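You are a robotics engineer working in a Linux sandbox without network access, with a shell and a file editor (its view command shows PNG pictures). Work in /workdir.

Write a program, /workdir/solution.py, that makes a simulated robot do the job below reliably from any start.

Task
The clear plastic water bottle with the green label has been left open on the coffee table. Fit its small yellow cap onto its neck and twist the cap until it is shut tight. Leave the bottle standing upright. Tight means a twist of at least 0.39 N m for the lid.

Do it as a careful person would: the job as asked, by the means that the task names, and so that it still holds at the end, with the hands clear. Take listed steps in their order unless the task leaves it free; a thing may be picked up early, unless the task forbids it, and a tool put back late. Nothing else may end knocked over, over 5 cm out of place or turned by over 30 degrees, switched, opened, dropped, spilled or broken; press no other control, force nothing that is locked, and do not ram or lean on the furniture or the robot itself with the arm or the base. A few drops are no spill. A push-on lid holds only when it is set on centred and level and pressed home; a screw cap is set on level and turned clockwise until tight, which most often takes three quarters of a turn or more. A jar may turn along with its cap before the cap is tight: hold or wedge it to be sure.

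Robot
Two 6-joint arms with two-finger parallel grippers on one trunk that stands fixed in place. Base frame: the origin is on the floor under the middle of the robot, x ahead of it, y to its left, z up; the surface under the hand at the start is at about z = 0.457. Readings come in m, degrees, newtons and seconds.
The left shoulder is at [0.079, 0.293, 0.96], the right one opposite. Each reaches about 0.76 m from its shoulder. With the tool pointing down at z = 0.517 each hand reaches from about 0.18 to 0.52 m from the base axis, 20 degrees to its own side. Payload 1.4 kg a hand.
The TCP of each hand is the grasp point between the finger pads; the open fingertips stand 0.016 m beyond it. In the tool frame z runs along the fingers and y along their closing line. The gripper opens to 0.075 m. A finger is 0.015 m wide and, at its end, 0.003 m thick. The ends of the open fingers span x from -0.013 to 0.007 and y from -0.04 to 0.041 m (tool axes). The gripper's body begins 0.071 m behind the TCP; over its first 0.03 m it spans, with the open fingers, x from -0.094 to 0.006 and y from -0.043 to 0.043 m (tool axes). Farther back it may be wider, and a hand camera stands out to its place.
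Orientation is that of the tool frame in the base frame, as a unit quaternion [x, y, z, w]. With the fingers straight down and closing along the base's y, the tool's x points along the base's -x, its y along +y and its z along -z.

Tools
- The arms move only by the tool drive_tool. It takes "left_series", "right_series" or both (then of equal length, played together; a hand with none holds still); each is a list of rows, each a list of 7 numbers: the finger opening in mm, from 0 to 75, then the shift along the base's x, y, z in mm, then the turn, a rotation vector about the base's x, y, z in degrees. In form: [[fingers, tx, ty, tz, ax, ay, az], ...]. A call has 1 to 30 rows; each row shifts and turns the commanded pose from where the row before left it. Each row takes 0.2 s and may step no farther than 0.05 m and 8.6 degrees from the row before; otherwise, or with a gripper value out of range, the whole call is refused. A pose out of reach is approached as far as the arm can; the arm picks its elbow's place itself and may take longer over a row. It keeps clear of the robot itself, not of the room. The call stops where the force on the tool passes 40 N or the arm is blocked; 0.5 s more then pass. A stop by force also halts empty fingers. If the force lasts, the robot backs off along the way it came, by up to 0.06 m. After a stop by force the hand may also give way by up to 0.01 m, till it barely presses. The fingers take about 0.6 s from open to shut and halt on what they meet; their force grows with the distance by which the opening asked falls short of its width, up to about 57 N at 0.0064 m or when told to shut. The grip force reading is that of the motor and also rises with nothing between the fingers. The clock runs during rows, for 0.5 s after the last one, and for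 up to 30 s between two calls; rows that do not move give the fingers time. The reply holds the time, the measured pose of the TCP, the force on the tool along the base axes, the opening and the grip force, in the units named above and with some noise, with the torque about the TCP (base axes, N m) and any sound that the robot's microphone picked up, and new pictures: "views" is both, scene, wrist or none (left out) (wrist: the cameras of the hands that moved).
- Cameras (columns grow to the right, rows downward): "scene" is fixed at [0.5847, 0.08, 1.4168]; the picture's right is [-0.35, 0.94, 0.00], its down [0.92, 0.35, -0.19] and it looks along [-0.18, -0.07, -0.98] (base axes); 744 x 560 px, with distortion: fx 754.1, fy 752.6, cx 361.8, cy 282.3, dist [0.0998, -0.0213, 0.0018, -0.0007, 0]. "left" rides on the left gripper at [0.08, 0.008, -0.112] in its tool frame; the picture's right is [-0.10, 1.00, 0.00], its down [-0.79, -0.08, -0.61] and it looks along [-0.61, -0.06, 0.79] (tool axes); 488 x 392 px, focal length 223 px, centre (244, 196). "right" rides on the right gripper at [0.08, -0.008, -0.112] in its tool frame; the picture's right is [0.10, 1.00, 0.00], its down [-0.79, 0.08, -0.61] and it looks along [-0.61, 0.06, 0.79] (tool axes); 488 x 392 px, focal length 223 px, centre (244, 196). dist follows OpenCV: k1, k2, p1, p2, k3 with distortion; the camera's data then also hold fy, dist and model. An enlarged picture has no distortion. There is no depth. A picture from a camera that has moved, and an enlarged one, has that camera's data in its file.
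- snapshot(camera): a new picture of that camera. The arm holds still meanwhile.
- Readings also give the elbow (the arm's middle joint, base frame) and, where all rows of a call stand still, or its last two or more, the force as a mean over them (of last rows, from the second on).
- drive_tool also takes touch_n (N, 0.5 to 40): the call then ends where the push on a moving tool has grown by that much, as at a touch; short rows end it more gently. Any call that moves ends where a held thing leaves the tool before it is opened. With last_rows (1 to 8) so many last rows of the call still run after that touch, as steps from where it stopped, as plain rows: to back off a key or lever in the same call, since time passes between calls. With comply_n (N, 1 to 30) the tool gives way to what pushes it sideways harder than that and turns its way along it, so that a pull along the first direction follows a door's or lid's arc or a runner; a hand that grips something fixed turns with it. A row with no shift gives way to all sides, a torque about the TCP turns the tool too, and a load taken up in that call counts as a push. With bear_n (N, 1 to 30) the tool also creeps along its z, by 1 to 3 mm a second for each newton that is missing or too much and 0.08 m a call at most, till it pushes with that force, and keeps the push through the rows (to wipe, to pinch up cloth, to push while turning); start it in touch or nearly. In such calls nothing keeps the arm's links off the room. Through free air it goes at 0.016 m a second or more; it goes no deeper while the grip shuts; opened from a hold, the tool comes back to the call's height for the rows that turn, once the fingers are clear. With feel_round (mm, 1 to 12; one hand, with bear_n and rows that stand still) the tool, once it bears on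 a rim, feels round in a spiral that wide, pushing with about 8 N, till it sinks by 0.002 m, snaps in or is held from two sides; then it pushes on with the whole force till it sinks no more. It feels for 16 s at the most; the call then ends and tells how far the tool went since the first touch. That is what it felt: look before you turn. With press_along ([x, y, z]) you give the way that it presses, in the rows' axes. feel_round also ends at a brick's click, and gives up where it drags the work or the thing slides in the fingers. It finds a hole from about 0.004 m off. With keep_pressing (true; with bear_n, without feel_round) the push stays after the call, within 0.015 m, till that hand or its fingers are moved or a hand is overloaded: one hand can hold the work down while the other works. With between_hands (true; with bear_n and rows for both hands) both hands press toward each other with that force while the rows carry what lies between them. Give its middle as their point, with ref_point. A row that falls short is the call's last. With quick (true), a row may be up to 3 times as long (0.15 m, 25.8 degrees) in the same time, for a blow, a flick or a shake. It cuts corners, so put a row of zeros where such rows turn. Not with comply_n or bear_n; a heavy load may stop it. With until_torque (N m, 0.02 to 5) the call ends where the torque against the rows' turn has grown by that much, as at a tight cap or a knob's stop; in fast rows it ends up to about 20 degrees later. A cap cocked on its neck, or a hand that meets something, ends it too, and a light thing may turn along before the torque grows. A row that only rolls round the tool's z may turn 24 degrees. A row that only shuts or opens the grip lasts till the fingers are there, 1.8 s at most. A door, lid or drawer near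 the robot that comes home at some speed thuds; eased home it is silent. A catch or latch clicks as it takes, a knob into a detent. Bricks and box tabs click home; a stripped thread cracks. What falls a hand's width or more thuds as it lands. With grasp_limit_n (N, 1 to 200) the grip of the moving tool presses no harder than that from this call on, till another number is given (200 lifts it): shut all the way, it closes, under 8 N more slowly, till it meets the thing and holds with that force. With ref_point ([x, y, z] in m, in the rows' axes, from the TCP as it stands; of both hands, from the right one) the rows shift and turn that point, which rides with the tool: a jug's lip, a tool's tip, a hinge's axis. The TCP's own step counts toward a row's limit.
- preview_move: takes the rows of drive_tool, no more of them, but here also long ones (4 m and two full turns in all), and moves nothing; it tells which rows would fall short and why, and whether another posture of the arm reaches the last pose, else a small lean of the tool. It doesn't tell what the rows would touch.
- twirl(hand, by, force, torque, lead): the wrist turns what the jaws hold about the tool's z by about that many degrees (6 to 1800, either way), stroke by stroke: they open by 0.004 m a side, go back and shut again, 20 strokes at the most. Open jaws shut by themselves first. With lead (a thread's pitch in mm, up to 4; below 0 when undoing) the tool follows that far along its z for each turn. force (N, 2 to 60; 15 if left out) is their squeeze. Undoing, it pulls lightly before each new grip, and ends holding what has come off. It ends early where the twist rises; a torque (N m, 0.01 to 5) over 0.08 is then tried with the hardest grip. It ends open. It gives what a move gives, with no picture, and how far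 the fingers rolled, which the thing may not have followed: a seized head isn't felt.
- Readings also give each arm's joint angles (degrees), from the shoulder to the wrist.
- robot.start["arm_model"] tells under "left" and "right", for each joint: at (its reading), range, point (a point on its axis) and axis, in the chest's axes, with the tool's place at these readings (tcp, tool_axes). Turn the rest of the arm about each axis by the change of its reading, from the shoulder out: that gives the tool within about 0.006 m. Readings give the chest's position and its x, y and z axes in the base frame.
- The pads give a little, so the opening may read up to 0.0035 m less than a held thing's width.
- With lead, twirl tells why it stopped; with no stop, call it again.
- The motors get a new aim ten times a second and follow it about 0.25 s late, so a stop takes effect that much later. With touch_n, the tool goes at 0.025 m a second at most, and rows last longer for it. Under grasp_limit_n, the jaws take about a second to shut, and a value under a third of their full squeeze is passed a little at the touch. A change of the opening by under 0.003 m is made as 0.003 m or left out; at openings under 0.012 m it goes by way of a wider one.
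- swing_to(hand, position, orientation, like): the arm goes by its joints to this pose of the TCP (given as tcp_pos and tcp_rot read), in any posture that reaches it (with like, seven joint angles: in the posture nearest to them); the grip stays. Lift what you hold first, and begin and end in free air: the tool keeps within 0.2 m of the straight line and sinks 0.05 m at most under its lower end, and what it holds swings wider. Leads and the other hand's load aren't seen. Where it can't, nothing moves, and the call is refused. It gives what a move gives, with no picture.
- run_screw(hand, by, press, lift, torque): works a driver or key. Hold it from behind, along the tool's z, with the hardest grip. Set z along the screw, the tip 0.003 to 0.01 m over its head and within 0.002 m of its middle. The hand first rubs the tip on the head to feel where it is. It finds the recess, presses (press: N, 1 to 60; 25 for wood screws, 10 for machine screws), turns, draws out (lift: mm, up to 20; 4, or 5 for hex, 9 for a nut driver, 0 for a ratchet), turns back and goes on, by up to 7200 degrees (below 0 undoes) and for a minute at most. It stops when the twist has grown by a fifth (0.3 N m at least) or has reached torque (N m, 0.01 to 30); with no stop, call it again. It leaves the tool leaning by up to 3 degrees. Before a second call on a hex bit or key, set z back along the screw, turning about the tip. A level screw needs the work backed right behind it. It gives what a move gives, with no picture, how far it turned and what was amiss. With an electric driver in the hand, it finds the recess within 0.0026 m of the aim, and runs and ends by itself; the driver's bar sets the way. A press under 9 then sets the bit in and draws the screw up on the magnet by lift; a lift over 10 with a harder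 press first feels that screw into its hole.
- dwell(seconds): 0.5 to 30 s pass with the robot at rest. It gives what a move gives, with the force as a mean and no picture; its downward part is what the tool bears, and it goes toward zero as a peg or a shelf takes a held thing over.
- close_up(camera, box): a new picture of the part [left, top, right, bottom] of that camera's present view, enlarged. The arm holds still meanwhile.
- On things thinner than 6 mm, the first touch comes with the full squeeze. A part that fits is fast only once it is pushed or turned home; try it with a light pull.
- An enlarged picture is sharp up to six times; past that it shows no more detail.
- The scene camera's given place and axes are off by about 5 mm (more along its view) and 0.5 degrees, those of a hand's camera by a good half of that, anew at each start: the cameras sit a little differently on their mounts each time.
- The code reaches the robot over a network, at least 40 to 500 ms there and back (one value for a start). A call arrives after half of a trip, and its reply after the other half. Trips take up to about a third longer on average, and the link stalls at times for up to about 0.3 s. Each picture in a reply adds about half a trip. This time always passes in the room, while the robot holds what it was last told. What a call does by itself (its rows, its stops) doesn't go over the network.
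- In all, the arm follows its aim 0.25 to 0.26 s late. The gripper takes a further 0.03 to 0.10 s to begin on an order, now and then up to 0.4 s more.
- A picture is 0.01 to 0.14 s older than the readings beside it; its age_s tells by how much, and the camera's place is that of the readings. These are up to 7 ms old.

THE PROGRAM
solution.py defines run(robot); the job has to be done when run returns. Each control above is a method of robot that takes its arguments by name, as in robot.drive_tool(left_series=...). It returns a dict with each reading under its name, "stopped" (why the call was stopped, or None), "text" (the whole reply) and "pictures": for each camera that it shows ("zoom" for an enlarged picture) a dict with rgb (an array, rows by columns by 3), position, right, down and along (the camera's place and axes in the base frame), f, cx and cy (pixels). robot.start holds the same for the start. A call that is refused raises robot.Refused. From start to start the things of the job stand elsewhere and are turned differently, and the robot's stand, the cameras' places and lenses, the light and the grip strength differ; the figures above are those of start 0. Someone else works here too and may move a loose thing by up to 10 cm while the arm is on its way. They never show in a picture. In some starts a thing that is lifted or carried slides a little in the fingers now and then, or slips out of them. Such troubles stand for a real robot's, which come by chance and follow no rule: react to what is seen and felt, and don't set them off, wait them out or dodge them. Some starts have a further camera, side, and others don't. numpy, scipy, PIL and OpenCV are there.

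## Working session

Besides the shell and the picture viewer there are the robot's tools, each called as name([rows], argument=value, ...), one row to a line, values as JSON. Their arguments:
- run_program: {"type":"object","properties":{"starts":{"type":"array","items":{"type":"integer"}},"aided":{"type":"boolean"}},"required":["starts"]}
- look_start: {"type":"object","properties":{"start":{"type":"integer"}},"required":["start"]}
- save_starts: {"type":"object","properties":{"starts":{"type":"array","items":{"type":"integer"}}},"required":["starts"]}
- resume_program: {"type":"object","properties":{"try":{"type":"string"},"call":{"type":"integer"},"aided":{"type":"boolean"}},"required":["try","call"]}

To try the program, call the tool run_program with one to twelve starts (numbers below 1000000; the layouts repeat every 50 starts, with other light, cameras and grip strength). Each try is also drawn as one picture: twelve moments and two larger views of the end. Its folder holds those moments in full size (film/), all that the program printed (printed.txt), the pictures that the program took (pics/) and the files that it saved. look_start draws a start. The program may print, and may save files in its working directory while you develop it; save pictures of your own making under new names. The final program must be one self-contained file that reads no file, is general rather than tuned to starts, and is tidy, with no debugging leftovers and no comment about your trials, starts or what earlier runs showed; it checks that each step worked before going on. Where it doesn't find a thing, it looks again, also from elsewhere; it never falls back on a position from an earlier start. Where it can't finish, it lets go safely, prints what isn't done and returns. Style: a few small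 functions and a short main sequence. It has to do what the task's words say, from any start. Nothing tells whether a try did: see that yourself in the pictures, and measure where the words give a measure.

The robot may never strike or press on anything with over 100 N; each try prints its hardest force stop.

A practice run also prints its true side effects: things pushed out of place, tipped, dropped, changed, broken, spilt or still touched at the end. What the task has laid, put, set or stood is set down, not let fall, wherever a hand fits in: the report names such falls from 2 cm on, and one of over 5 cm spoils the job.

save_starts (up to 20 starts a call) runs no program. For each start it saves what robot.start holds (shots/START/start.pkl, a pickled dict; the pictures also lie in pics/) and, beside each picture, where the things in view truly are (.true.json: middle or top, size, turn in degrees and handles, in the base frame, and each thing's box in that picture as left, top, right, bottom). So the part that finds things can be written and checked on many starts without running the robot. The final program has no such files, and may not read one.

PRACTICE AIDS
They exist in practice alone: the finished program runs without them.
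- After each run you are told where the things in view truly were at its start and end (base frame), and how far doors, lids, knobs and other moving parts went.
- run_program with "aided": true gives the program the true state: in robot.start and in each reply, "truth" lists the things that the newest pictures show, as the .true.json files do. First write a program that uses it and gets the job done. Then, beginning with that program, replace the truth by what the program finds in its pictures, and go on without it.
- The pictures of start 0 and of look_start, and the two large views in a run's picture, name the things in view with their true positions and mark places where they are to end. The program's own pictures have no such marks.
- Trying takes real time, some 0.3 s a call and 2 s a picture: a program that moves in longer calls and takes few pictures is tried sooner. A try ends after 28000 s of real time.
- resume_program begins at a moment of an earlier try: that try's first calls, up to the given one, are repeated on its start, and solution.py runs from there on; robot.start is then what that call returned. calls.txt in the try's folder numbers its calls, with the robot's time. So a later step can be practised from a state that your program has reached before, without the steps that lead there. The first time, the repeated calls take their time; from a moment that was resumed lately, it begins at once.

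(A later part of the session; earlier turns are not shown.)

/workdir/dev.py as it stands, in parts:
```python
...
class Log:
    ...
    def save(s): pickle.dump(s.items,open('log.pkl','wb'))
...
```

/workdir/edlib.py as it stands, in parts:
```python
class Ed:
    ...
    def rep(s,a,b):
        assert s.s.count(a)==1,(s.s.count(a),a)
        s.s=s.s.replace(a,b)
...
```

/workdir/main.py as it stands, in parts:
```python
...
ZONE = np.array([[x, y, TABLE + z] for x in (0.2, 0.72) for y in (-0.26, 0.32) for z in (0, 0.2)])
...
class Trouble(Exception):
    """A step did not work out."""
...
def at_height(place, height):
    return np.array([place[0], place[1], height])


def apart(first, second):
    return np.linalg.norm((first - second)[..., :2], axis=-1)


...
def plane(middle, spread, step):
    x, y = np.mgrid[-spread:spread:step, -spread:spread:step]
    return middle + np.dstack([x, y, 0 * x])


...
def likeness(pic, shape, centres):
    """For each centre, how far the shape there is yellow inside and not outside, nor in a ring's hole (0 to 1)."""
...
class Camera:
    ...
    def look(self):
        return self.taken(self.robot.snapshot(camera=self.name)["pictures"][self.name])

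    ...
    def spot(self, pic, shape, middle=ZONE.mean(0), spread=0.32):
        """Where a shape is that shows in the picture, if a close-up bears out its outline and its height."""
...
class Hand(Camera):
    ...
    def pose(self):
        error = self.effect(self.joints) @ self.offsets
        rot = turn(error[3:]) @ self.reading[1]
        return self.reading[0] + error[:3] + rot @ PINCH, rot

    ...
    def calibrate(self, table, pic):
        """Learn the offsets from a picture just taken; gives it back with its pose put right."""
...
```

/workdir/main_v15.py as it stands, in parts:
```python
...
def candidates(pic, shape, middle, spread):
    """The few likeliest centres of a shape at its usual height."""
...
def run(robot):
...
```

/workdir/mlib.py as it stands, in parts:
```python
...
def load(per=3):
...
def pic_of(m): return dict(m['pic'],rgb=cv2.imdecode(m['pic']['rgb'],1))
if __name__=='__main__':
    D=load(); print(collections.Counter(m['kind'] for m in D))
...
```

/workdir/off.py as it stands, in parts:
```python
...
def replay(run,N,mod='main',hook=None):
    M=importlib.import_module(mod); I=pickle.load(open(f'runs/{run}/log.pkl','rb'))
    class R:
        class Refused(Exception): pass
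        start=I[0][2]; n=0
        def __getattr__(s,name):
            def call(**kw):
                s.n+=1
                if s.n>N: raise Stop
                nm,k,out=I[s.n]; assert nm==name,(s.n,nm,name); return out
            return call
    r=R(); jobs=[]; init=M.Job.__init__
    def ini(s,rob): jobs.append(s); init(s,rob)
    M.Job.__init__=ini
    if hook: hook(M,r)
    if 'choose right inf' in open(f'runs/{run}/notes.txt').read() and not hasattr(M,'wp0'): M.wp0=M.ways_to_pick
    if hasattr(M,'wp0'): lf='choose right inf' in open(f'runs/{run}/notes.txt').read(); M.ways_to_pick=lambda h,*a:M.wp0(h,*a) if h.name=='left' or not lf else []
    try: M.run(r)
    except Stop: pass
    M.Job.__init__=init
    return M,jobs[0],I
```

View /workdir/v1.png

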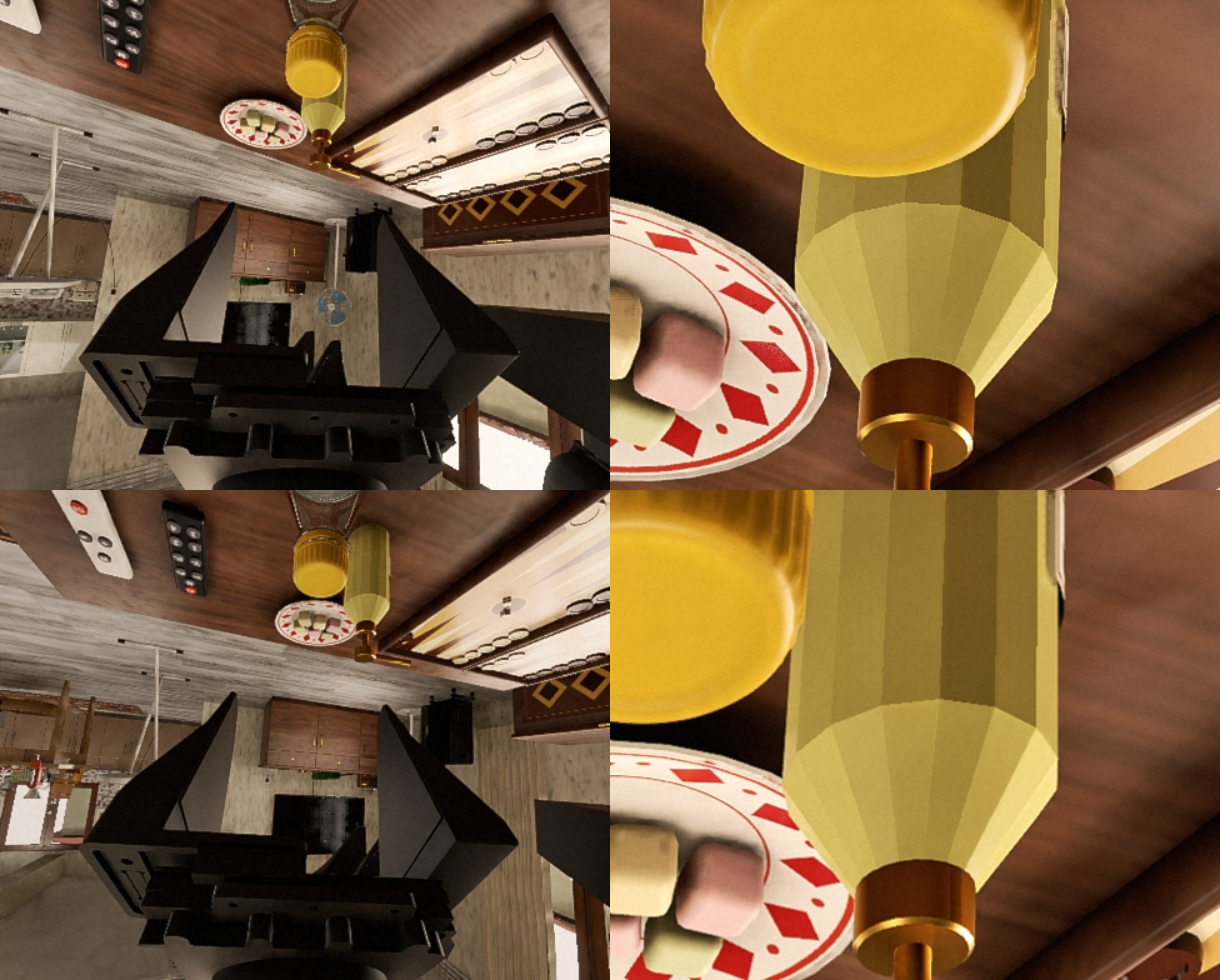

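```bash
cd /workdir && cat > cf.py <<'E'
"""replay logs; dump (pic, shape name, middle, spread) for each candidates() call in confirm"""
import pickle, sys, numpy as np, importlib.util, os
from multiprocessing import Pool
np.set_printoptions(suppress=True, precision=1, linewidth=200)
def one(run):
    spec=importlib.util.spec_from_file_location('m','main_v15.py'); m=importlib.util.module_from_spec(spec); spec.loader.exec_module(m)
    L=pickle.load(open(f'runs/{run}/log.pkl','rb'))
    class Ref(Exception): pass
    class R:
        Refused=Ref; start=L[0][2]; n=0
        def __getattr__(s,name):
            def call(**kw):
                s.n+=1
                nm,k,out=L[s.n]
                assert nm==name,(s.n,nm,name)
                return out
            return call
    r=R(); rec=[]
    c0=m.candidates
    names={id(getattr(m,k)):k for k in dir(m) if isinstance(getattr(m,k),m.Shape)}
    def cand(pic,shape,middle,spread):
        if spread<0.1: rec.append((run,r.n,pic,names[id(shape)],middle,spread))
        return c0(pic,shape,middle,spread)
    m.candidates=cand
    try: m.run(r)
    except Exception as e: print(run,'ERR',repr(e)[:100])
    return rec
if __name__=='__main__':
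    runs=sorted(d for d in os.listdir('runs') if d[:3] in sys.argv[1:] and os.path.exists(f'runs/{d}/log.pkl'))
    with Pool(min(8,os.cpu_count())) as p: out=sum(p.map(one,runs),[])
    pickle.dump(out,open('confirms.pkl','wb')); print(len(out))
E
nproc; time OMP_NUM_THREADS=1 python3 cf.py 051 053 054 055 056 057 060 061 2>&1 | tail -30
```

```text
2
051_start504 ERR AssertionError((37, 'drive_tool', 'close_up'))
053_start33 ERR AssertionError((24, 'close_up', 'drive_tool'))
close_bottle: the bottle is not between the fingers
054_start33 ERR AssertionError((148, 'preview_move', 'drive_tool'))
close_bottle: the bottle is no longer where it was
close_bottle: the bottle is no longer where it was
close_bottle: the bottle is no longer where it was
close_bottle: the bottle is no longer where it was
close_bottle: the bottle is no longer where it was
125
real	2m56.649s
user	5m25.656s
sys	0m13.680s
```

```bash
cd /workdir && cat > cf2.py <<'E'
import pickle, numpy as np, main_v15 as m
np.set_printoptions(suppress=True, precision=1, linewidth=200)
C=pickle.load(open('confirms.pkl','rb'))
for run,n,pic,sn,middle,spread in C:
    shape=getattr(m,sn)
    centres = m.plane(m.at_height(middle, shape.height), spread, 0.0015).reshape(-1, 3)
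    s=m.likeness(pic,shape,centres); out=[]
    for _ in range(3):
        b=centres[s.argmax()]
        if s.max()>0.2: out.append('%.2f@%2.0f'%(s.max(),1000*m.apart(b,middle)))
        s[m.apart(centres,b)<0.03]=0
    if len(out)!=1 or float(out[0].split('@')[1])>14 or float(out[0][:4])<0.6: print(run,n,sn,*out)
E
python3 cf2.py
```

```text
054_start33 31 CAP 0.86@ 4 0.21@53
054_start33 65 CAPPED_FROM_BELOW 0.89@ 3 0.37@33 0.22@42
054_start33 135 CAPPED_FROM_NEAR 1.00@ 6 0.23@31
055_start50 63 CAPPED_FROM_BELOW 0.70@ 9 0.25@50
055_start50 73 CAPPED_FROM_NEAR 1.00@ 7 0.21@49
055_start50 133 CAPPED_FROM_NEAR 1.00@ 4 0.21@68 0.21@48
055_start50 148 CAPPED_FROM_NEAR 1.00@ 4 0.20@34
056_start35 56 CAPPED_FROM_NEAR 1.00@ 6 0.26@46
056_start35 122 CAPPED_FROM_NEAR 1.00@ 8 0.29@45
056_start38 71 CAPPED_FROM_BELOW 0.83@ 5 0.23@38
056_start38 79 CAPPED_FROM_NEAR 1.00@10 0.68@40 0.52@56
056_start38 143 CAPPED_FROM_NEAR 0.96@ 1 0.65@42 0.33@45
056_start421 48 CAPPED_FROM_BELOW 0.75@ 5 0.23@48
057_start82 27 COLLAR 0.58@ 1
057_start82 48 CAPPED_FROM_BELOW 0.82@ 3 0.20@36
057_start82 130 CAPPED_FROM_NEAR 0.88@ 4 0.57@36 0.29@33
060_start633 64 CAPPED_FROM_BELOW 0.91@ 1 0.21@56
061_start630 142 CAPPED_FROM_NEAR 0.98@ 4 0.59@55 0.25@27
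061_start631 47 CAPPED_FROM_BELOW 0.86@ 9 0.23@22
061_start631 118 CAPPED_FROM_NEAR 0.99@10 0.23@66 0.22@68
061_start632 50 CAPPED_FROM_BELOW 0.81@ 6 0.41@37 0.21@48
061_start632 70 CAPPED_FROM_NEAR 1.00@ 5 0.25@31
061_start632 136 CAPPED_FROM_NEAR 0.93@27 0.90@11 0.26@57
061_start632 150 CAPPED_FROM_NEAR 0.91@38 0.73@ 1 0.23@48
061_start632 164 CAPPED_FROM_NEAR 0.94@27 0.85@ 4 0.25@56
061_start632 180 CAPPED_FROM_NEAR 0.87@37 0.75@ 1 0.26@48
061_start632 194 CAPPED_FROM_NEAR 0.88@38 0.76@ 1 0.26@51
061_start632 208 CAPPED_FROM_NEAR 0.92@ 6 0.81@49 0.32@47
061_start636 126 CAPPED_FROM_NEAR 1.00@ 5 0.21@31
061_start638 24 COLLAR 0.82@ 5 0.28@31
061_start638 73 CAPPED_FROM_NEAR 1.00@11 0.66@40 0.53@56
061_start638 136 CAPPED_FROM_NEAR 1.00@ 6 0.45@43 0.43@41
061_start639 56 CAPPED_FROM_BELOW 0.69@17
061_start639 65 CAPPED_FROM_NEAR 1.00@ 4 0.31@49 0.21@53
061_start650 72 CAPPED_FROM_NEAR 0.99@ 4 0.37@59
061_start664 68 CAPPED_FROM_BELOW 0.94@ 1 0.23@55
061_start677 61 CAPPED_FROM_BELOW 0.83@ 1 0.27@55
```

```bash
cd /workdir && cat edlib.py | head -20; grep -n "spot" dev.py; python3 - <<'E'
from edlib import Ed
e=Ed()
e.rep('''    def spot(self, pic, shape, middle=ZONE.mean(0), spread=0.32):
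        """Where a shape is that shows in the picture, if a close-up bears out its outline and its height."""''',
'''    def spots(self, pic, shape, middle=ZONE.mean(0), spread=0.32):
        """Places where the picture shows a shape and a close-up bears out its outline and its height."""''')
e.rep('''                return pose[:3] if near else eye + (pose[:3] - eye) * (shape.height - eye[2]) / (pose[2] - eye[2])
        return None
''','''                yield pose[:3] if near else eye + (pose[:3] - eye) * (shape.height - eye[2]) / (pose[2] - eye[2])
''')
e.rep('''place = None if shape in sure else camera.spot(pic, shape)''','''place = None if shape in sure else next(camera.spots(pic, shape), None)''')
e.rep('''        seen = hand.spot(hand.calibrate(self.table, hand.look()), shape, place, 0.05)
        if seen is None or apart(seen, place) > 0.025:
            raise Trouble(f"the {shape.name} is no longer where it was")
        return seen
''','''        for seen in hand.spots(hand.calibrate(self.table, hand.look()), shape, place, 0.05):
            if apart(seen, place) < 0.025:
                return seen
        raise Trouble(f"the {shape.name} is no longer where it was")
''')
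e.save()
E
diff main.py main_v15.py; awk 'length>120' main.py; cat main.py dev.py > solution.py
```

```text
class Ed:
    def __init__(s,f='main.py'): s.f=f; s.s=open(f).read()
    def rep(s,a,b):
        assert s.s.count(a)==1,(s.s.count(a),a)
        s.s=s.s.replace(a,b)
    def between(s,a,b,new):
        i=s.s.index(a); j=s.s.index(b,i); s.s=s.s[:i]+new+s.s[j:]
    def save(s): open(s.f,'w').write(s.s)
296,297c296,297
<     def spots(self, pic, shape, middle=ZONE.mean(0), spread=0.32):
<         """Places where the picture shows a shape and a close-up bears out its outline and its height."""
---
>     def spot(self, pic, shape, middle=ZONE.mean(0), spread=0.32):
>         """Where a shape is that shows in the picture, if a close-up bears out its outline and its height."""
302c302,303
<                 yield pose[:3] if near else eye + (pose[:3] - eye) * (shape.height - eye[2]) / (pose[2] - eye[2])
---
>                 return pose[:3] if near else eye + (pose[:3] - eye) * (shape.height - eye[2]) / (pose[2] - eye[2])
>         return None
757c758
<                 place = None if shape in sure else next(camera.spots(pic, shape), None)
---
>                 place = None if shape in sure else camera.spot(pic, shape)
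768,771c769,772
<         for seen in hand.spots(hand.calibrate(self.table, hand.look()), shape, place, 0.05):
<             if apart(seen, place) < 0.025:
<                 return seen
<         raise Trouble(f"the {shape.name} is no longer where it was")
---
>         seen = hand.spot(hand.calibrate(self.table, hand.look()), shape, place, 0.05)
>         if seen is None or apart(seen, place) > 0.025:
>             raise Trouble(f"the {shape.name} is no longer where it was")
>         return seen
```

run_program(starts=[632])

```text
start 632: the program ran to its end; ended at 223 s after 141 calls; force stops 0; side effects: none; picture: runs/062_start632/film.png
truly, at the start (base frame, m): water bottle middle [0.298, 0.117, 0.563], turned -144.0 degrees; cologne pump middle [0.345, 0.333, 0.621], slid to -0.0 (shut 0.0, open 0.014); lemon cologne bottle middle [0.354, 0.325, 0.526], turned -135.0 degrees; lid middle [0.481, -0.014, 0.463], turned -135.0 degrees; television remote channel three key middle [0.553, 0.202, 0.477], slid to -0.0 (shut 0.0, open 0.003); television remote channel one key middle [0.57, 0.219, 0.477], slid to -0.0 (shut 0.0, open 0.003); television remote channel four key middle [0.57, 0.185, 0.477], slid to -0.0 (shut 0.0, open 0.003)
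truly, at the end (base frame, m): water bottle middle [0.319, 0.119, 0.563], turned -145.0 degrees; cologne pump middle [0.345, 0.333, 0.621], slid to -0.0 (shut 0.0, open 0.014); lid middle [0.319, 0.119, 0.667], turned 4.0 degrees; lemon cologne bottle middle [0.354, 0.325, 0.526], turned -135.0 degrees; turkish delight middle [0.484, 0.455, 0.478], turned -119.0 degrees; turkish delight middle [0.462, 0.477, 0.478], turned -135.0 degrees; turkish delight middle [0.505, 0.434, 0.478], turned -103.0 degrees; turkish delight middle [0.506, 0.478, 0.478], turned -111.0 degrees; turkish delight middle [0.485, 0.499, 0.478], turned -127.0 degrees; meze plate middle [0.495, 0.467, 0.47], turned -135.0 degrees; turkish delight middle [0.528, 0.457, 0.478], turned -96.0 degrees
truly, parts that move: cologne pump slides from 0 (shut) to 14 (open) mm: -0 at the start, -0 to -0 on the way, -0 at the end; television remote channel three key slides from 0 (shut) to 3 (open) mm: -0 at the start, -0 to -0 on the way, -0 at the end; television remote channel one key slides from 0 (shut) to 3 (open) mm: -0 at the start, -0 to -0 on the way, -0 at the end; television remote channel four key slides from 0 (shut) to 3 (open) mm: -0 at the start, -0 to -0 on the way, -0 at the end; air conditioner remote power key slides from 0 (shut) to 3 (open) mm: -0 at the start, -0 to -0 on the way, -0 at the end; television remote channel two key slides from 0 (shut) to 3 (open) mm: -0 at the start, -0 to -0 on the way, -0 at the end; television remote last channel key slides from 0 (shut) to 3 (open) mm: -0 at the start, -0 to -0 on the way, -0 at the end; air conditioner remote warmer key slides from 0 (shut) to 3 (open) mm: -0 at the start, -0 to -0 on the way, -0 at the end
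```

run_program(starts=[701,702,703,704,705,706,707,708,709,710,711,712])

```text
start 701: the program ran to its end; ended at 205 s after 121 calls; force stops 0; side effects: none; picture: runs/063_start701/film.png
truly, at the start (base frame, m): water bottle middle [0.479, 0.114, 0.563], turned -88.0 degrees; cologne pump middle [0.416, 0.333, 0.621], slid to -0.0 (shut 0.0, open 0.014); lemon cologne bottle middle [0.424, 0.325, 0.526], turned -135.0 degrees; turkish delight middle [0.576, 0.434, 0.478], turned -103.0 degrees; turkish delight middle [0.554, 0.455, 0.478], turned -119.0 degrees; turkish delight middle [0.533, 0.477, 0.478], turned -135.0 degrees; television remote channel three key middle [0.624, 0.202, 0.477], slid to -0.0 (shut 0.0, open 0.003); television remote channel one key middle [0.641, 0.219, 0.477], slid to -0.0 (shut 0.0, open 0.003); turkish delight middle [0.598, 0.457, 0.478], turned -96.0 degrees; television remote channel four key middle [0.641, 0.185, 0.477], slid to -0.0 (shut 0.0, open 0.003); turkish delight middle [0.577, 0.478, 0.478], turned -111.0 degrees; television remote softer key middle [0.662, 0.24, 0.477], slid to -0.0 (shut 0.0, open 0.003); meze plate middle [0.566, 0.467, 0.47], turned -135.0 degrees; turkish delight middle [0.556, 0.499, 0.478], turned -127.0 degrees; television remote channel two key middle [0.658, 0.202, 0.477], slid to -0.0 (shut 0.0, open 0.003); television remote louder key middle [0.684, 0.263, 0.477], slid to -0.0 (shut 0.0, open 0.003)
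truly, at the end (base frame, m): water bottle middle [0.481, 0.116, 0.563], turned -89.0 degrees; cologne pump middle [0.416, 0.333, 0.621], slid to -0.0 (shut 0.0, open 0.014); lid middle [0.481, 0.116, 0.667], turned -23.0 degrees; lemon cologne bottle middle [0.424, 0.325, 0.526], turned -135.0 degrees; backgammon checker middle [0.188, 0.369, 0.469], turned -135.0 degrees; backgammon checker middle [0.163, 0.344, 0.469], turned -135.0 degrees; die middle [0.237, 0.52, 0.471], turned -80.0 degrees
truly, parts that move: cologne pump slides from 0 (shut) to 14 (open) mm: -0 at the start, -0 to -0 on the way, -0 at the end; television remote channel three key slides from 0 (shut) to 3 (open) mm: -0 at the start, -0 to -0 on the way, -0 at the end; television remote channel one key slides from 0 (shut) to 3 (open) mm: -0 at the start, -0 to -0 on the way, -0 at the end; television remote channel four key slides from 0 (shut) to 3 (open) mm: -0 at the start, -0 to -0 on the way, -0 at the end; television remote softer key slides from 0 (shut) to 3 (open) mm: -0 at the start, -0 to -0 on the way, -0 at the end; television remote channel two key slides from 0 (shut) to 3 (open) mm: -0 at the start, -0 to -0 on the way, -0 at the end; television remote louder key slides from 0 (shut) to 3 (open) mm: -0 at the start, -0 to -0 on the way, -0 at the end; handset drawer slides from 0 (shut) to 208 (open) mm: 0 at the start, 0 to 0 on the way, 0 at the end

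start 702: the program ran to its end; ended at 198 s after 123 calls; force stops 0; side effects: none; picture: runs/063_start702/film.png
truly, at the start (base frame, m): water bottle middle [0.503, 0.125, 0.563], turned -108.0 degrees; cologne pump middle [0.381, 0.298, 0.621], slid to -0.0 (shut 0.0, open 0.014); lemon cologne bottle middle [0.389, 0.29, 0.526], turned -135.0 degrees; television remote channel three key middle [0.588, 0.167, 0.477], slid to -0.0 (shut 0.0, open 0.003); television remote channel one key middle [0.605, 0.184, 0.477], slid to -0.0 (shut 0.0, open 0.003); television remote channel four key middle [0.605, 0.15, 0.477], slid to -0.0 (shut 0.0, open 0.003)
truly, at the end (base frame, m): water bottle middle [0.503, 0.127, 0.563], turned -110.0 degrees; cologne pump middle [0.381, 0.298, 0.621], slid to -0.0 (shut 0.0, open 0.014); lid middle [0.503, 0.127, 0.667], turned -26.0 degrees; lemon cologne bottle middle [0.389, 0.29, 0.526], turned -135.0 degrees; turkish delight middle [0.498, 0.441, 0.478], turned -135.0 degrees; turkish delight middle [0.519, 0.42, 0.478], turned -119.0 degrees; backgammon checker middle [0.153, 0.334, 0.469], turned -135.0 degrees; turkish delight middle [0.54, 0.399, 0.478], turned -103.0 degrees; die middle [0.201, 0.484, 0.471], turned -80.0 degrees; turkish delight middle [0.52, 0.464, 0.478], turned -127.0 degrees; backgammon checker middle [0.128, 0.309, 0.469], turned -135.0 degrees
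truly, parts that move: cologne pump slides from 0 (shut) to 14 (open) mm: -0 at the start, -0 to -0 on the way, -0 at the end; television remote channel three key slides from 0 (shut) to 3 (open) mm: -0 at the start, -0 to -0 on the way, -0 at the end; television remote channel one key slides from 0 (shut) to 3 (open) mm: -0 at the start, -0 to -0 on the way, -0 at the end; television remote channel four key slides from 0 (shut) to 3 (open) mm: -0 at the start, -0 to -0 on the way, -0 at the end; television remote channel two key slides from 0 (shut) to 3 (open) mm: -0 at the start, -0 to -0 on the way, -0 at the end; television remote softer key slides from 0 (shut) to 3 (open) mm: -0 at the start, -0 to -0 on the way, -0 at the end; television remote last channel key slides from 0 (shut) to 3 (open) mm: -0 at the start, -0 to -0 on the way, -0 at the end; air conditioner remote power key slides from 0 (shut) to 3 (open) mm: -0 at the start, -0 to -0 on the way, -0 at the end

start 703: the program ran to its end; ended at 292 s after 190 calls; force stops 0; side effects: none; picture: runs/063_start703/film.png
truly, at the start (base frame, m): water bottle middle [0.593, 0.05, 0.563], turned -73.0 degrees; cologne pump middle [0.452, 0.298, 0.621], slid to -0.0 (shut 0.0, open 0.014); lemon cologne bottle middle [0.46, 0.29, 0.526], turned -135.0 degrees; lid middle [0.587, -0.049, 0.463], turned -135.0 degrees
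truly, at the end (base frame, m): water bottle middle [0.586, 0.051, 0.563], turned -72.0 degrees; cologne pump middle [0.452, 0.298, 0.621], slid to -0.0 (shut 0.0, open 0.014); lemon cologne bottle middle [0.46, 0.29, 0.526], turned -135.0 degrees; backgammon checker middle [0.224, 0.334, 0.469], turned -135.0 degrees; backgammon checker middle [0.199, 0.309, 0.469], turned -135.0 degrees; die middle [0.272, 0.484, 0.471], turned -80.0 degrees; lid middle [0.586, 0.051, 0.667], turned -23.0 degrees; die middle [0.269, 0.523, 0.471], turned -115.0 degrees; backgammon case middle [0.266, 0.512, 0.471], turned -45.0 degrees
truly, parts that move: cologne pump slides from 0 (shut) to 14 (open) mm: -0 at the start, -0 to -0 on the way, -0 at the end; television remote channel three key slides from 0 (shut) to 3 (open) mm: -0 at the start, -0 to -0 on the way, -0 at the end; television remote channel four key slides from 0 (shut) to 3 (open) mm: -0 at the start, -0 to -0 on the way, -0 at the end; television remote channel one key slides from 0 (shut) to 3 (open) mm: -0 at the start, -0 to -0 on the way, -0 at the end; television remote channel two key slides from 0 (shut) to 3 (open) mm: -0 at the start, -0 to -0 on the way, -0 at the end; air conditioner remote power key slides from 0 (shut) to 3 (open) mm: -0 at the start, -0 to -0 on the way, -0 at the end; television remote last channel key slides from 0 (shut) to 3 (open) mm: -0 at the start, -0 to -0 on the way, -0 at the end; television remote softer key slides from 0 (shut) to 3 (open) mm: -0 at the start, -0 to -0 on the way, -0 at the end
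close_bottle: stopped in row 6 (left hand): the held thing left the tool; the commanded pose is now the measured one

start 704: the program ran to its end; ended at 205 s after 125 calls; force stops 0; side effects: none; picture: runs/063_start704/film.png
truly, at the start (base frame, m): water bottle middle [0.452, 0.05, 0.563], turned 114.0 degrees; cologne pump middle [0.416, 0.333, 0.621], slid to -0.0 (shut 0.0, open 0.014); lemon cologne bottle middle [0.424, 0.325, 0.526], turned -135.0 degrees; television remote channel three key middle [0.624, 0.202, 0.477], slid to -0.0 (shut 0.0, open 0.003); television remote channel one key middle [0.641, 0.219, 0.477], slid to -0.0 (shut 0.0, open 0.003); television remote channel four key middle [0.641, 0.185, 0.477], slid to -0.0 (shut 0.0, open 0.003); television remote channel two key middle [0.658, 0.202, 0.477], slid to -0.0 (shut 0.0, open 0.003); backgammon checker middle [0.188, 0.369, 0.469], turned -135.0 degrees; television remote softer key middle [0.662, 0.24, 0.477], slid to -0.0 (shut 0.0, open 0.003); backgammon checker middle [0.163, 0.344, 0.469], turned -135.0 degrees
truly, at the end (base frame, m): water bottle middle [0.453, 0.052, 0.563], turned 113.0 degrees; cologne pump middle [0.416, 0.333, 0.621], slid to -0.0 (shut 0.0, open 0.014); lemon cologne bottle middle [0.424, 0.325, 0.526], turned -135.0 degrees; lid middle [0.453, 0.052, 0.667], turned -43.0 degrees; backgammon checker middle [0.188, 0.369, 0.469], turned -135.0 degrees; backgammon checker middle [0.163, 0.344, 0.469], turned -135.0 degrees; die middle [0.237, 0.52, 0.471], turned -80.0 degrees; turkish delight middle [0.533, 0.477, 0.478], turned -135.0 degrees; turkish delight middle [0.554, 0.455, 0.478], turned -119.0 degrees
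truly, parts that move: cologne pump slides from 0 (shut) to 14 (open) mm: -0 at the start, -0 to -0 on the way, -0 at the end; television remote channel three key slides from 0 (shut) to 3 (open) mm: -0 at the start, -0 to -0 on the way, -0 at the end; television remote channel one key slides from 0 (shut) to 3 (open) mm: -0 at the start, -0 to -0 on the way, -0 at the end; television remote channel four key slides from 0 (shut) to 3 (open) mm: -0 at the start, -0 to -0 on the way, -0 at the end; television remote channel two key slides from 0 (shut) to 3 (open) mm: -0 at the start, -0 to -0 on the way, -0 at the end; television remote softer key slides from 0 (shut) to 3 (open) mm: -0 at the start, -0 to -0 on the way, -0 at the end; air conditioner remote power key slides from 0 (shut) to 3 (open) mm: -0 at the start, -0 to -0 on the way, -0 at the end; television remote last channel key slides from 0 (shut) to 3 (open) mm: -0 at the start, -0 to -0 on the way, -0 at the end

start 705: the program ran to its end; ended at 247 s after 142 calls; force stops 0; side effects: none; picture: runs/063_start705/film.png
truly, at the start (base frame, m): water bottle middle [0.576, 0.066, 0.563], turned 155.0 degrees; cologne pump middle [0.381, 0.298, 0.621], slid to -0.0 (shut 0.0, open 0.014); lemon cologne bottle middle [0.389, 0.29, 0.526], turned -135.0 degrees; television remote channel three key middle [0.588, 0.167, 0.477], slid to -0.0 (shut 0.0, open 0.003); television remote channel one key middle [0.605, 0.184, 0.477], slid to -0.0 (shut 0.0, open 0.003); television remote channel four key middle [0.605, 0.15, 0.477], slid to -0.0 (shut 0.0, open 0.003); television remote channel two key middle [0.622, 0.167, 0.477], slid to -0.0 (shut 0.0, open 0.003); television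 remote softer key middle [0.626, 0.205, 0.477], slid to -0.0 (shut 0.0, open 0.003)
truly, at the end (base frame, m): water bottle middle [0.557, 0.071, 0.563], turned 156.0 degrees; cologne pump middle [0.381, 0.298, 0.621], slid to -0.0 (shut 0.0, open 0.014); lemon cologne bottle middle [0.389, 0.29, 0.526], turned -135.0 degrees; lid middle [0.557, 0.07, 0.667], turned -31.0 degrees; turkish delight middle [0.498, 0.441, 0.478], turned -135.0 degrees; backgammon checker middle [0.153, 0.334, 0.469], turned -135.0 degrees; turkish delight middle [0.519, 0.42, 0.478], turned -119.0 degrees; turkish delight middle [0.54, 0.399, 0.478], turned -103.0 degrees; die middle [0.202, 0.484, 0.471], turned -80.0 degrees; backgammon checker middle [0.128, 0.309, 0.469], turned -135.0 degrees; turkish delight middle [0.52, 0.464, 0.478], turned -127.0 degrees
truly, parts that move: cologne pump slides from 0 (shut) to 14 (open) mm: -0 at the start, -0 to -0 on the way, -0 at the end; television remote channel three key slides from 0 (shut) to 3 (open) mm: -0 at the start, -0 to -0 on the way, -0 at the end; television remote channel one key slides from 0 (shut) to 3 (open) mm: -0 at the start, -0 to -0 on the way, -0 at the end; television remote channel four key slides from 0 (shut) to 3 (open) mm: -0 at the start, -0 to -0 on the way, -0 at the end; television remote channel two key slides from 0 (shut) to 3 (open) mm: -0 at the start, -0 to -0 on the way, -0 at the end; television remote softer key slides from 0 (shut) to 3 (open) mm: -0 at the start, -0 to -0 on the way, -0 at the end; air conditioner remote power key slides from 0 (shut) to 3 (open) mm: -0 at the start, -0 to -0 on the way, -0 at the end; television remote last channel key slides from 0 (shut) to 3 (open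) mm: -0 at the start, -0 to -0 on the way, -0 at the end

start 706: the program ran to its end; ended at 222 s after 157 calls; force stops 0; side effects: none; picture: runs/063_start706/film.png
truly, at the start (base frame, m): water bottle middle [0.26, -0.047, 0.563], turned -22.0 degrees; cologne pump middle [0.345, 0.263, 0.621], slid to -0.0 (shut 0.0, open 0.014); lemon cologne bottle middle [0.354, 0.255, 0.526], turned -135.0 degrees; television remote channel three key middle [0.553, 0.132, 0.477], slid to -0.0 (shut 0.0, open 0.003); television remote channel four key middle [0.57, 0.115, 0.477], slid to -0.0 (shut 0.0, open 0.003); television remote channel one key middle [0.57, 0.148, 0.477], slid to -0.0 (shut 0.0, open 0.003); television remote channel two key middle [0.587, 0.132, 0.477], slid to -0.0 (shut 0.0, open 0.003); lid middle [0.481, -0.085, 0.463], turned -135.0 degrees; television remote softer key middle [0.591, 0.17, 0.477], slid to -0.0 (shut 0.0, open 0.003); television remote last channel key middle [0.608, 0.153, 0.477], slid to -0.0 (shut 0.0, open 0.003); television remote louder key middle [0.614, 0.192, 0.477], slid to -0.0 (shut 0.0, open 0.003); television remote middle [0.608, 0.17, 0.466], turned -45.0 degrees; television remote next channel key middle [0.631, 0.175, 0.477], slid to -0.0 (shut 0.0, open 0.003); television remote mute key middle [0.637, 0.199, 0.477], slid to -0.0 (shut 0.0, open 0.003); air conditioner remote power key middle [0.658, 0.049, 0.477], slid to -0.0 (shut 0.0, open 0.003); television remote power key middle [0.652, 0.214, 0.477], slid to -0.0 (shut 0.0, open 0.003)
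truly, at the end (base frame, m): water bottle middle [0.266, -0.05, 0.563], turned -24.0 degrees; cologne pump middle [0.345, 0.263, 0.621], slid to -0.0 (shut 0.0, open 0.014); lid middle [0.266, -0.05, 0.667], turned 25.0 degrees; lemon cologne bottle middle [0.354, 0.255, 0.526], turned -135.0 degrees; turkish delight middle [0.462, 0.406, 0.478], turned -135.0 degrees; turkish delight middle [0.484, 0.385, 0.478], turned -119.0 degrees; turkish delight middle [0.505, 0.363, 0.478], turned -103.0 degrees; turkish delight middle [0.485, 0.429, 0.478], turned -127.0 degrees; turkish delight middle [0.506, 0.407, 0.478], turned -111.0 degrees; meze plate middle [0.495, 0.396, 0.47], turned -135.0 degrees; turkish delight middle [0.528, 0.386, 0.478], turned -96.0 degrees; backgammon checker middle [0.338, 0.519, 0.469], turned -135.0 degrees; die middle [0.166, 0.449, 0.471], turned -80.0 degrees; backgammon checker middle [0.118, 0.299, 0.469], turned -135.0 degrees; backgammon checker middle [0.363, 0.544, 0.469], turned -135.0 degrees
truly, parts that move: cologne pump slides from 0 (shut) to 14 (open) mm: -0 at the start, -0 to -0 on the way, -0 at the end; television remote channel three key slides from 0 (shut) to 3 (open) mm: -0 at the start, -0 to -0 on the way, -0 at the end; television remote channel four key slides from 0 (shut) to 3 (open) mm: -0 at the start, -0 to -0 on the way, -0 at the end; television remote channel one key slides from 0 (shut) to 3 (open) mm: -0 at the start, -0 to -0 on the way, -0 at the end; television remote channel two key slides from 0 (shut) to 3 (open) mm: -0 at the start, -0 to -0 on the way, -0 at the end; television remote softer key slides from 0 (shut) to 3 (open) mm: -0 at the start, -0 to -0 on the way, -0 at the end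; television remote last channel key slides from 0 (shut) to 3 (open) mm: -0 at the start, -0 to -0 on the way, -0 at the end; television remote louder key slides from 0 (shut) to 3 (open) mm: -0 at the start, -0 to -0 on the way, -0 at the end

start 707: the program ran to its end; ended at 221 s after 124 calls; force stops 0; side effects: none; picture: runs/063_start707/film.png
truly, at the start (base frame, m): water bottle middle [0.484, 0.142, 0.563], turned 76.0 degrees; cologne pump middle [0.416, 0.333, 0.621], slid to -0.0 (shut 0.0, open 0.014); lemon cologne bottle middle [0.424, 0.325, 0.526], turned -135.0 degrees
truly, at the end (base frame, m): water bottle middle [0.487, 0.143, 0.563], turned 71.0 degrees; cologne pump middle [0.416, 0.333, 0.621], slid to -0.0 (shut 0.0, open 0.014); lid middle [0.487, 0.143, 0.667], turned -28.0 degrees; lemon cologne bottle middle [0.424, 0.325, 0.526], turned -135.0 degrees; backgammon checker middle [0.188, 0.369, 0.469], turned -135.0 degrees; backgammon checker middle [0.163, 0.344, 0.469], turned -135.0 degrees; die middle [0.237, 0.52, 0.471], turned -80.0 degrees
truly, parts that move: cologne pump slides from 0 (shut) to 14 (open) mm: -0 at the start, -0 to -0 on the way, -0 at the end; television remote channel three key slides from 0 (shut) to 3 (open) mm: -0 at the start, -0 to -0 on the way, -0 at the end; television remote channel four key slides from 0 (shut) to 3 (open) mm: -0 at the start, -0 to -0 on the way, -0 at the end; television remote channel one key slides from 0 (shut) to 3 (open) mm: -0 at the start, -0 to -0 on the way, -0 at the end; television remote channel two key slides from 0 (shut) to 3 (open) mm: -0 at the start, -0 to -0 on the way, -0 at the end; handset drawer slides from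 0 (shut) to 208 (open) mm: 0 at the start, 0 to 0 on the way, 0 at the end; air conditioner remote power key slides from 0 (shut) to 3 (open) mm: -0 at the start, -0 to -0 on the way, -0 at the end; television remote last channel key slides from 0 (shut) to 3 (open) mm: -0 at the start, -0 to -0 on the way, -0 at the end

start 708: the program ran to its end; ended at 244 s after 137 calls; force stops 0; side effects: none; picture: runs/063_start708/film.png
truly, at the start (base frame, m): water bottle middle [0.287, 0.003, 0.563], turned 47.0 degrees; cologne pump middle [0.381, 0.298, 0.621], slid to -0.0 (shut 0.0, open 0.014); lid middle [0.516, -0.049, 0.463], turned -135.0 degrees; lemon cologne bottle middle [0.389, 0.29, 0.526], turned -135.0 degrees
truly, at the end (base frame, m): water bottle middle [0.3, 0.006, 0.563], turned 48.0 degrees; cologne pump middle [0.381, 0.298, 0.621], slid to -0.0 (shut 0.0, open 0.014); lemon cologne bottle middle [0.389, 0.29, 0.526], turned -135.0 degrees; lid middle [0.3, 0.006, 0.667], turned 17.0 degrees; backgammon checker middle [0.153, 0.334, 0.469], turned -135.0 degrees; turkish delight middle [0.498, 0.441, 0.478], turned -135.0 degrees; turkish delight middle [0.519, 0.42, 0.478], turned -119.0 degrees; die middle [0.202, 0.484, 0.471], turned -80.0 degrees; backgammon checker middle [0.128, 0.309, 0.469], turned -135.0 degrees; turkish delight middle [0.54, 0.399, 0.478], turned -103.0 degrees; turkish delight middle [0.52, 0.464, 0.478], turned -127.0 degrees; turkish delight middle [0.541, 0.443, 0.478], turned -111.0 degrees; meze plate middle [0.53, 0.431, 0.47], turned -135.0 degrees
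truly, parts that move: cologne pump slides from 0 (shut) to 14 (open) mm: -0 at the start, -0 to -0 on the way, -0 at the end; television remote channel four key slides from 0 (shut) to 3 (open) mm: -0 at the start, -0 to -0 on the way, -0 at the end; television remote channel three key slides from 0 (shut) to 3 (open) mm: -0 at the start, -0 to -0 on the way, -0 at the end; air conditioner remote power key slides from 0 (shut) to 3 (open) mm: -0 at the start, -0 to -0 on the way, -0 at the end; television remote channel two key slides from 0 (shut) to 3 (open) mm: -0 at the start, -0 to -0 on the way, -0 at the end; television remote channel one key slides from 0 (shut) to 3 (open) mm: -0 at the start, -0 to -0 on the way, -0 at the end; television remote last channel key slides from 0 (shut) to 3 (open) mm: -0 at the start, -0 to -0 on the way, -0 at the end; air conditioner remote warmer key slides from 0 (shut) to 3 (open) mm: -0 at the start, -0 to -0 on the way, -0 at the end

start 709: the program ran to its end; ended at 214 s after 139 calls; force stops 0; side effects: none; picture: runs/063_start709/film.png
truly, at the start (base frame, m): water bottle middle [0.325, 0.035, 0.563], turned -75.0 degrees; cologne pump middle [0.381, 0.369, 0.621], slid to -0.0 (shut 0.0, open 0.014); lemon cologne bottle middle [0.389, 0.361, 0.526], turned -135.0 degrees
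truly, at the end (base frame, m): water bottle middle [0.333, 0.03, 0.563], turned -89.0 degrees; cologne pump middle [0.381, 0.369, 0.621], slid to -0.0 (shut 0.0, open 0.014); lemon cologne bottle middle [0.389, 0.361, 0.526], turned -135.0 degrees; lid middle [0.333, 0.03, 0.667], turned -22.0 degrees; backgammon checker middle [0.153, 0.405, 0.469], turned -135.0 degrees; backgammon checker middle [0.128, 0.38, 0.469], turned -135.0 degrees
truly, parts that move: cologne pump slides from 0 (shut) to 14 (open) mm: -0 at the start, -0 to -0 on the way, -0 at the end; television remote channel four key slides from 0 (shut) to 3 (open) mm: -0 at the start, -0 to -0 on the way, -0 at the end; television remote channel three key slides from 0 (shut) to 3 (open) mm: -0 at the start, -0 to -0 on the way, -0 at the end; television remote channel two key slides from 0 (shut) to 3 (open) mm: -0 at the start, -0 to -0 on the way, -0 at the end; television remote channel one key slides from 0 (shut) to 3 (open) mm: -0 at the start, -0 to -0 on the way, -0 at the end; television remote softer key slides from 0 (shut) to 3 (open) mm: -0 at the start, -0 to -0 on the way, -0 at the end; television remote louder key slides from 0 (shut) to 3 (open) mm: -0 at the start, -0 to -0 on the way, -0 at the end; handset drawer slides from 0 (shut) to 208 (open) mm: 0 at the start, 0 to 0 on the way, 0 at the end

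start 710: the program ran to its end; ended at 176 s after 119 calls; force stops 0; side effects: none; picture: runs/063_start710/film.png
truly, at the start (base frame, m): water bottle middle [0.417, 0.004, 0.563], turned -178.0 degrees; cologne pump middle [0.345, 0.263, 0.621], slid to -0.0 (shut 0.0, open 0.014); lemon cologne bottle middle [0.354, 0.255, 0.526], turned -135.0 degrees; television remote channel three key middle [0.553, 0.132, 0.477], slid to -0.0 (shut 0.0, open 0.003)
truly, at the end (base frame, m): water bottle middle [0.418, 0.005, 0.563], turned -179.0 degrees; cologne pump middle [0.345, 0.263, 0.621], slid to -0.0 (shut 0.0, open 0.014); lemon cologne bottle middle [0.354, 0.255, 0.526], turned -135.0 degrees; lid middle [0.418, 0.005, 0.667], turned -25.0 degrees; turkish delight middle [0.462, 0.406, 0.478], turned -135.0 degrees; turkish delight middle [0.484, 0.385, 0.478], turned -119.0 degrees; turkish delight middle [0.505, 0.363, 0.478], turned -103.0 degrees; turkish delight middle [0.485, 0.429, 0.478], turned -127.0 degrees; turkish delight middle [0.506, 0.407, 0.478], turned -111.0 degrees; meze plate middle [0.495, 0.396, 0.47], turned -135.0 degrees; turkish delight middle [0.528, 0.386, 0.478], turned -96.0 degrees; backgammon checker middle [0.338, 0.519, 0.469], turned -135.0 degrees; backgammon checker middle [0.118, 0.299, 0.469], turned -135.0 degrees; backgammon checker middle [0.363, 0.544, 0.469], turned -135.0 degrees
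truly, parts that move: cologne pump slides from 0 (shut) to 14 (open) mm: -0 at the start, -0 to -0 on the way, -0 at the end; television remote channel three key slides from 0 (shut) to 3 (open) mm: -0 at the start, -0 to -0 on the way, -0 at the end; television remote channel four key slides from 0 (shut) to 3 (open) mm: -0 at the start, -0 to -0 on the way, -0 at the end; television remote channel one key slides from 0 (shut) to 3 (open) mm: -0 at the start, -0 to -0 on the way, -0 at the end; television remote channel two key slides from 0 (shut) to 3 (open) mm: -0 at the start, -0 to -0 on the way, -0 at the end; air conditioner remote power key slides from 0 (shut) to 3 (open) mm: -0 at the start, -0 to -0 on the way, -0 at the end; television remote last channel key slides from 0 (shut) to 3 (open) mm: -0 at the start, -0 to -0 on the way, -0 at the end; television remote softer key slides from 0 (shut) to 3 (open) mm: -0 at the start, -0 to -0 on the way, -0 at the end

start 711: the program ran to its end; ended at 162 s after 119 calls; force stops 0; side effects: none; picture: runs/063_start711/film.png
truly, at the start (base frame, m): water bottle middle [0.358, 0.024, 0.563], turned 38.0 degrees; cologne pump middle [0.345, 0.333, 0.621], slid to -0.0 (shut 0.0, open 0.014); lemon cologne bottle middle [0.354, 0.325, 0.526], turned -135.0 degrees; lid middle [0.481, -0.014, 0.463], turned -135.0 degrees
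truly, at the end (base frame, m): water bottle middle [0.358, 0.025, 0.563], turned 38.0 degrees; cologne pump middle [0.345, 0.333, 0.621], slid to -0.0 (shut 0.0, open 0.014); lemon cologne bottle middle [0.354, 0.325, 0.526], turned -135.0 degrees; lid middle [0.358, 0.025, 0.667], turned -39.0 degrees; turkish delight middle [0.462, 0.477, 0.478], turned -135.0 degrees; turkish delight middle [0.484, 0.455, 0.478], turned -119.0 degrees; turkish delight middle [0.505, 0.434, 0.478], turned -103.0 degrees; backgammon checker middle [0.118, 0.369, 0.469], turned -135.0 degrees; turkish delight middle [0.485, 0.499, 0.478], turned -127.0 degrees; turkish delight middle [0.506, 0.478, 0.478], turned -111.0 degrees; meze plate middle [0.495, 0.467, 0.47], turned -135.0 degrees
truly, parts that move: cologne pump slides from 0 (shut) to 14 (open) mm: -0 at the start, -0 to -0 on the way, -0 at the end; television remote channel four key slides from 0 (shut) to 3 (open) mm: -0 at the start, -0 to -0 on the way, -0 at the end; television remote channel three key slides from 0 (shut) to 3 (open) mm: -0 at the start, -0 to -0 on the way, -0 at the end; television remote channel one key slides from 0 (shut) to 3 (open) mm: -0 at the start, -0 to -0 on the way, -0 at the end; television remote softer key slides from 0 (shut) to 3 (open) mm: -0 at the start, -0 to -0 on the way, -0 at the end; television remote next channel key slides from 0 (shut) to 3 (open) mm: -0 at the start, -0 to -0 on the way, -0 at the end; handset drawer slides from 0 (shut) to 208 (open) mm: 0 at the start, 0 to 0 on the way, 0 at the end; air conditioner remote power key slides from 0 (shut) to 3 (open) mm: -0 at the start, -0 to -0 on the way, -0 at the end

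start 712: the program ran to its end; ended at 203 s after 130 calls; force stops 0; side effects: none; picture: runs/063_start712/film.png
truly, at the start (base frame, m): water bottle middle [0.398, 0.197, 0.563], turned 124.0 degrees; cologne pump middle [0.68, 0.241, 0.621], slid to -0.0 (shut 0.0, open 0.014)
truly, at the end (base frame, m): water bottle middle [0.397, 0.199, 0.563], turned 123.0 degrees; lid middle [0.397, 0.199, 0.667], turned -51.0 degrees; cologne pump middle [0.68, 0.241, 0.621], slid to -0.0 (shut 0.0, open 0.014); backgammon checker middle [0.509, 0.428, 0.469], turned 180.0 degrees
truly, parts that move: cologne pump slides from 0 (shut) to 14 (open) mm: -0 at the start, -0 to -0 on the way, -0 at the end; television remote channel four key slides from 0 (shut) to 3 (open) mm: -0 at the start, -0 to -0 on the way, -0 at the end; television remote channel three key slides from 0 (shut) to 3 (open) mm: -0 at the start, -0 to -0 on the way, -0 at the end; television remote channel two key slides from 0 (shut) to 3 (open) mm: -0 at the start, -0 to -0 on the way, -0 at the end; television remote channel one key slides from 0 (shut) to 3 (open) mm: -0 at the start, -0 to -0 on the way, -0 at the end; television remote last channel key slides from 0 (shut) to 3 (open) mm: -0 at the start, -0 to -0 on the way, -0 at the end; television remote softer key slides from 0 (shut) to 3 (open) mm: -0 at the start, -0 to -0 on the way, -0 at the end; television remote next channel key slides from 0 (shut) to 3 (open) mm: -0 at the start, -0 to -0 on the way, -0 at the end
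```

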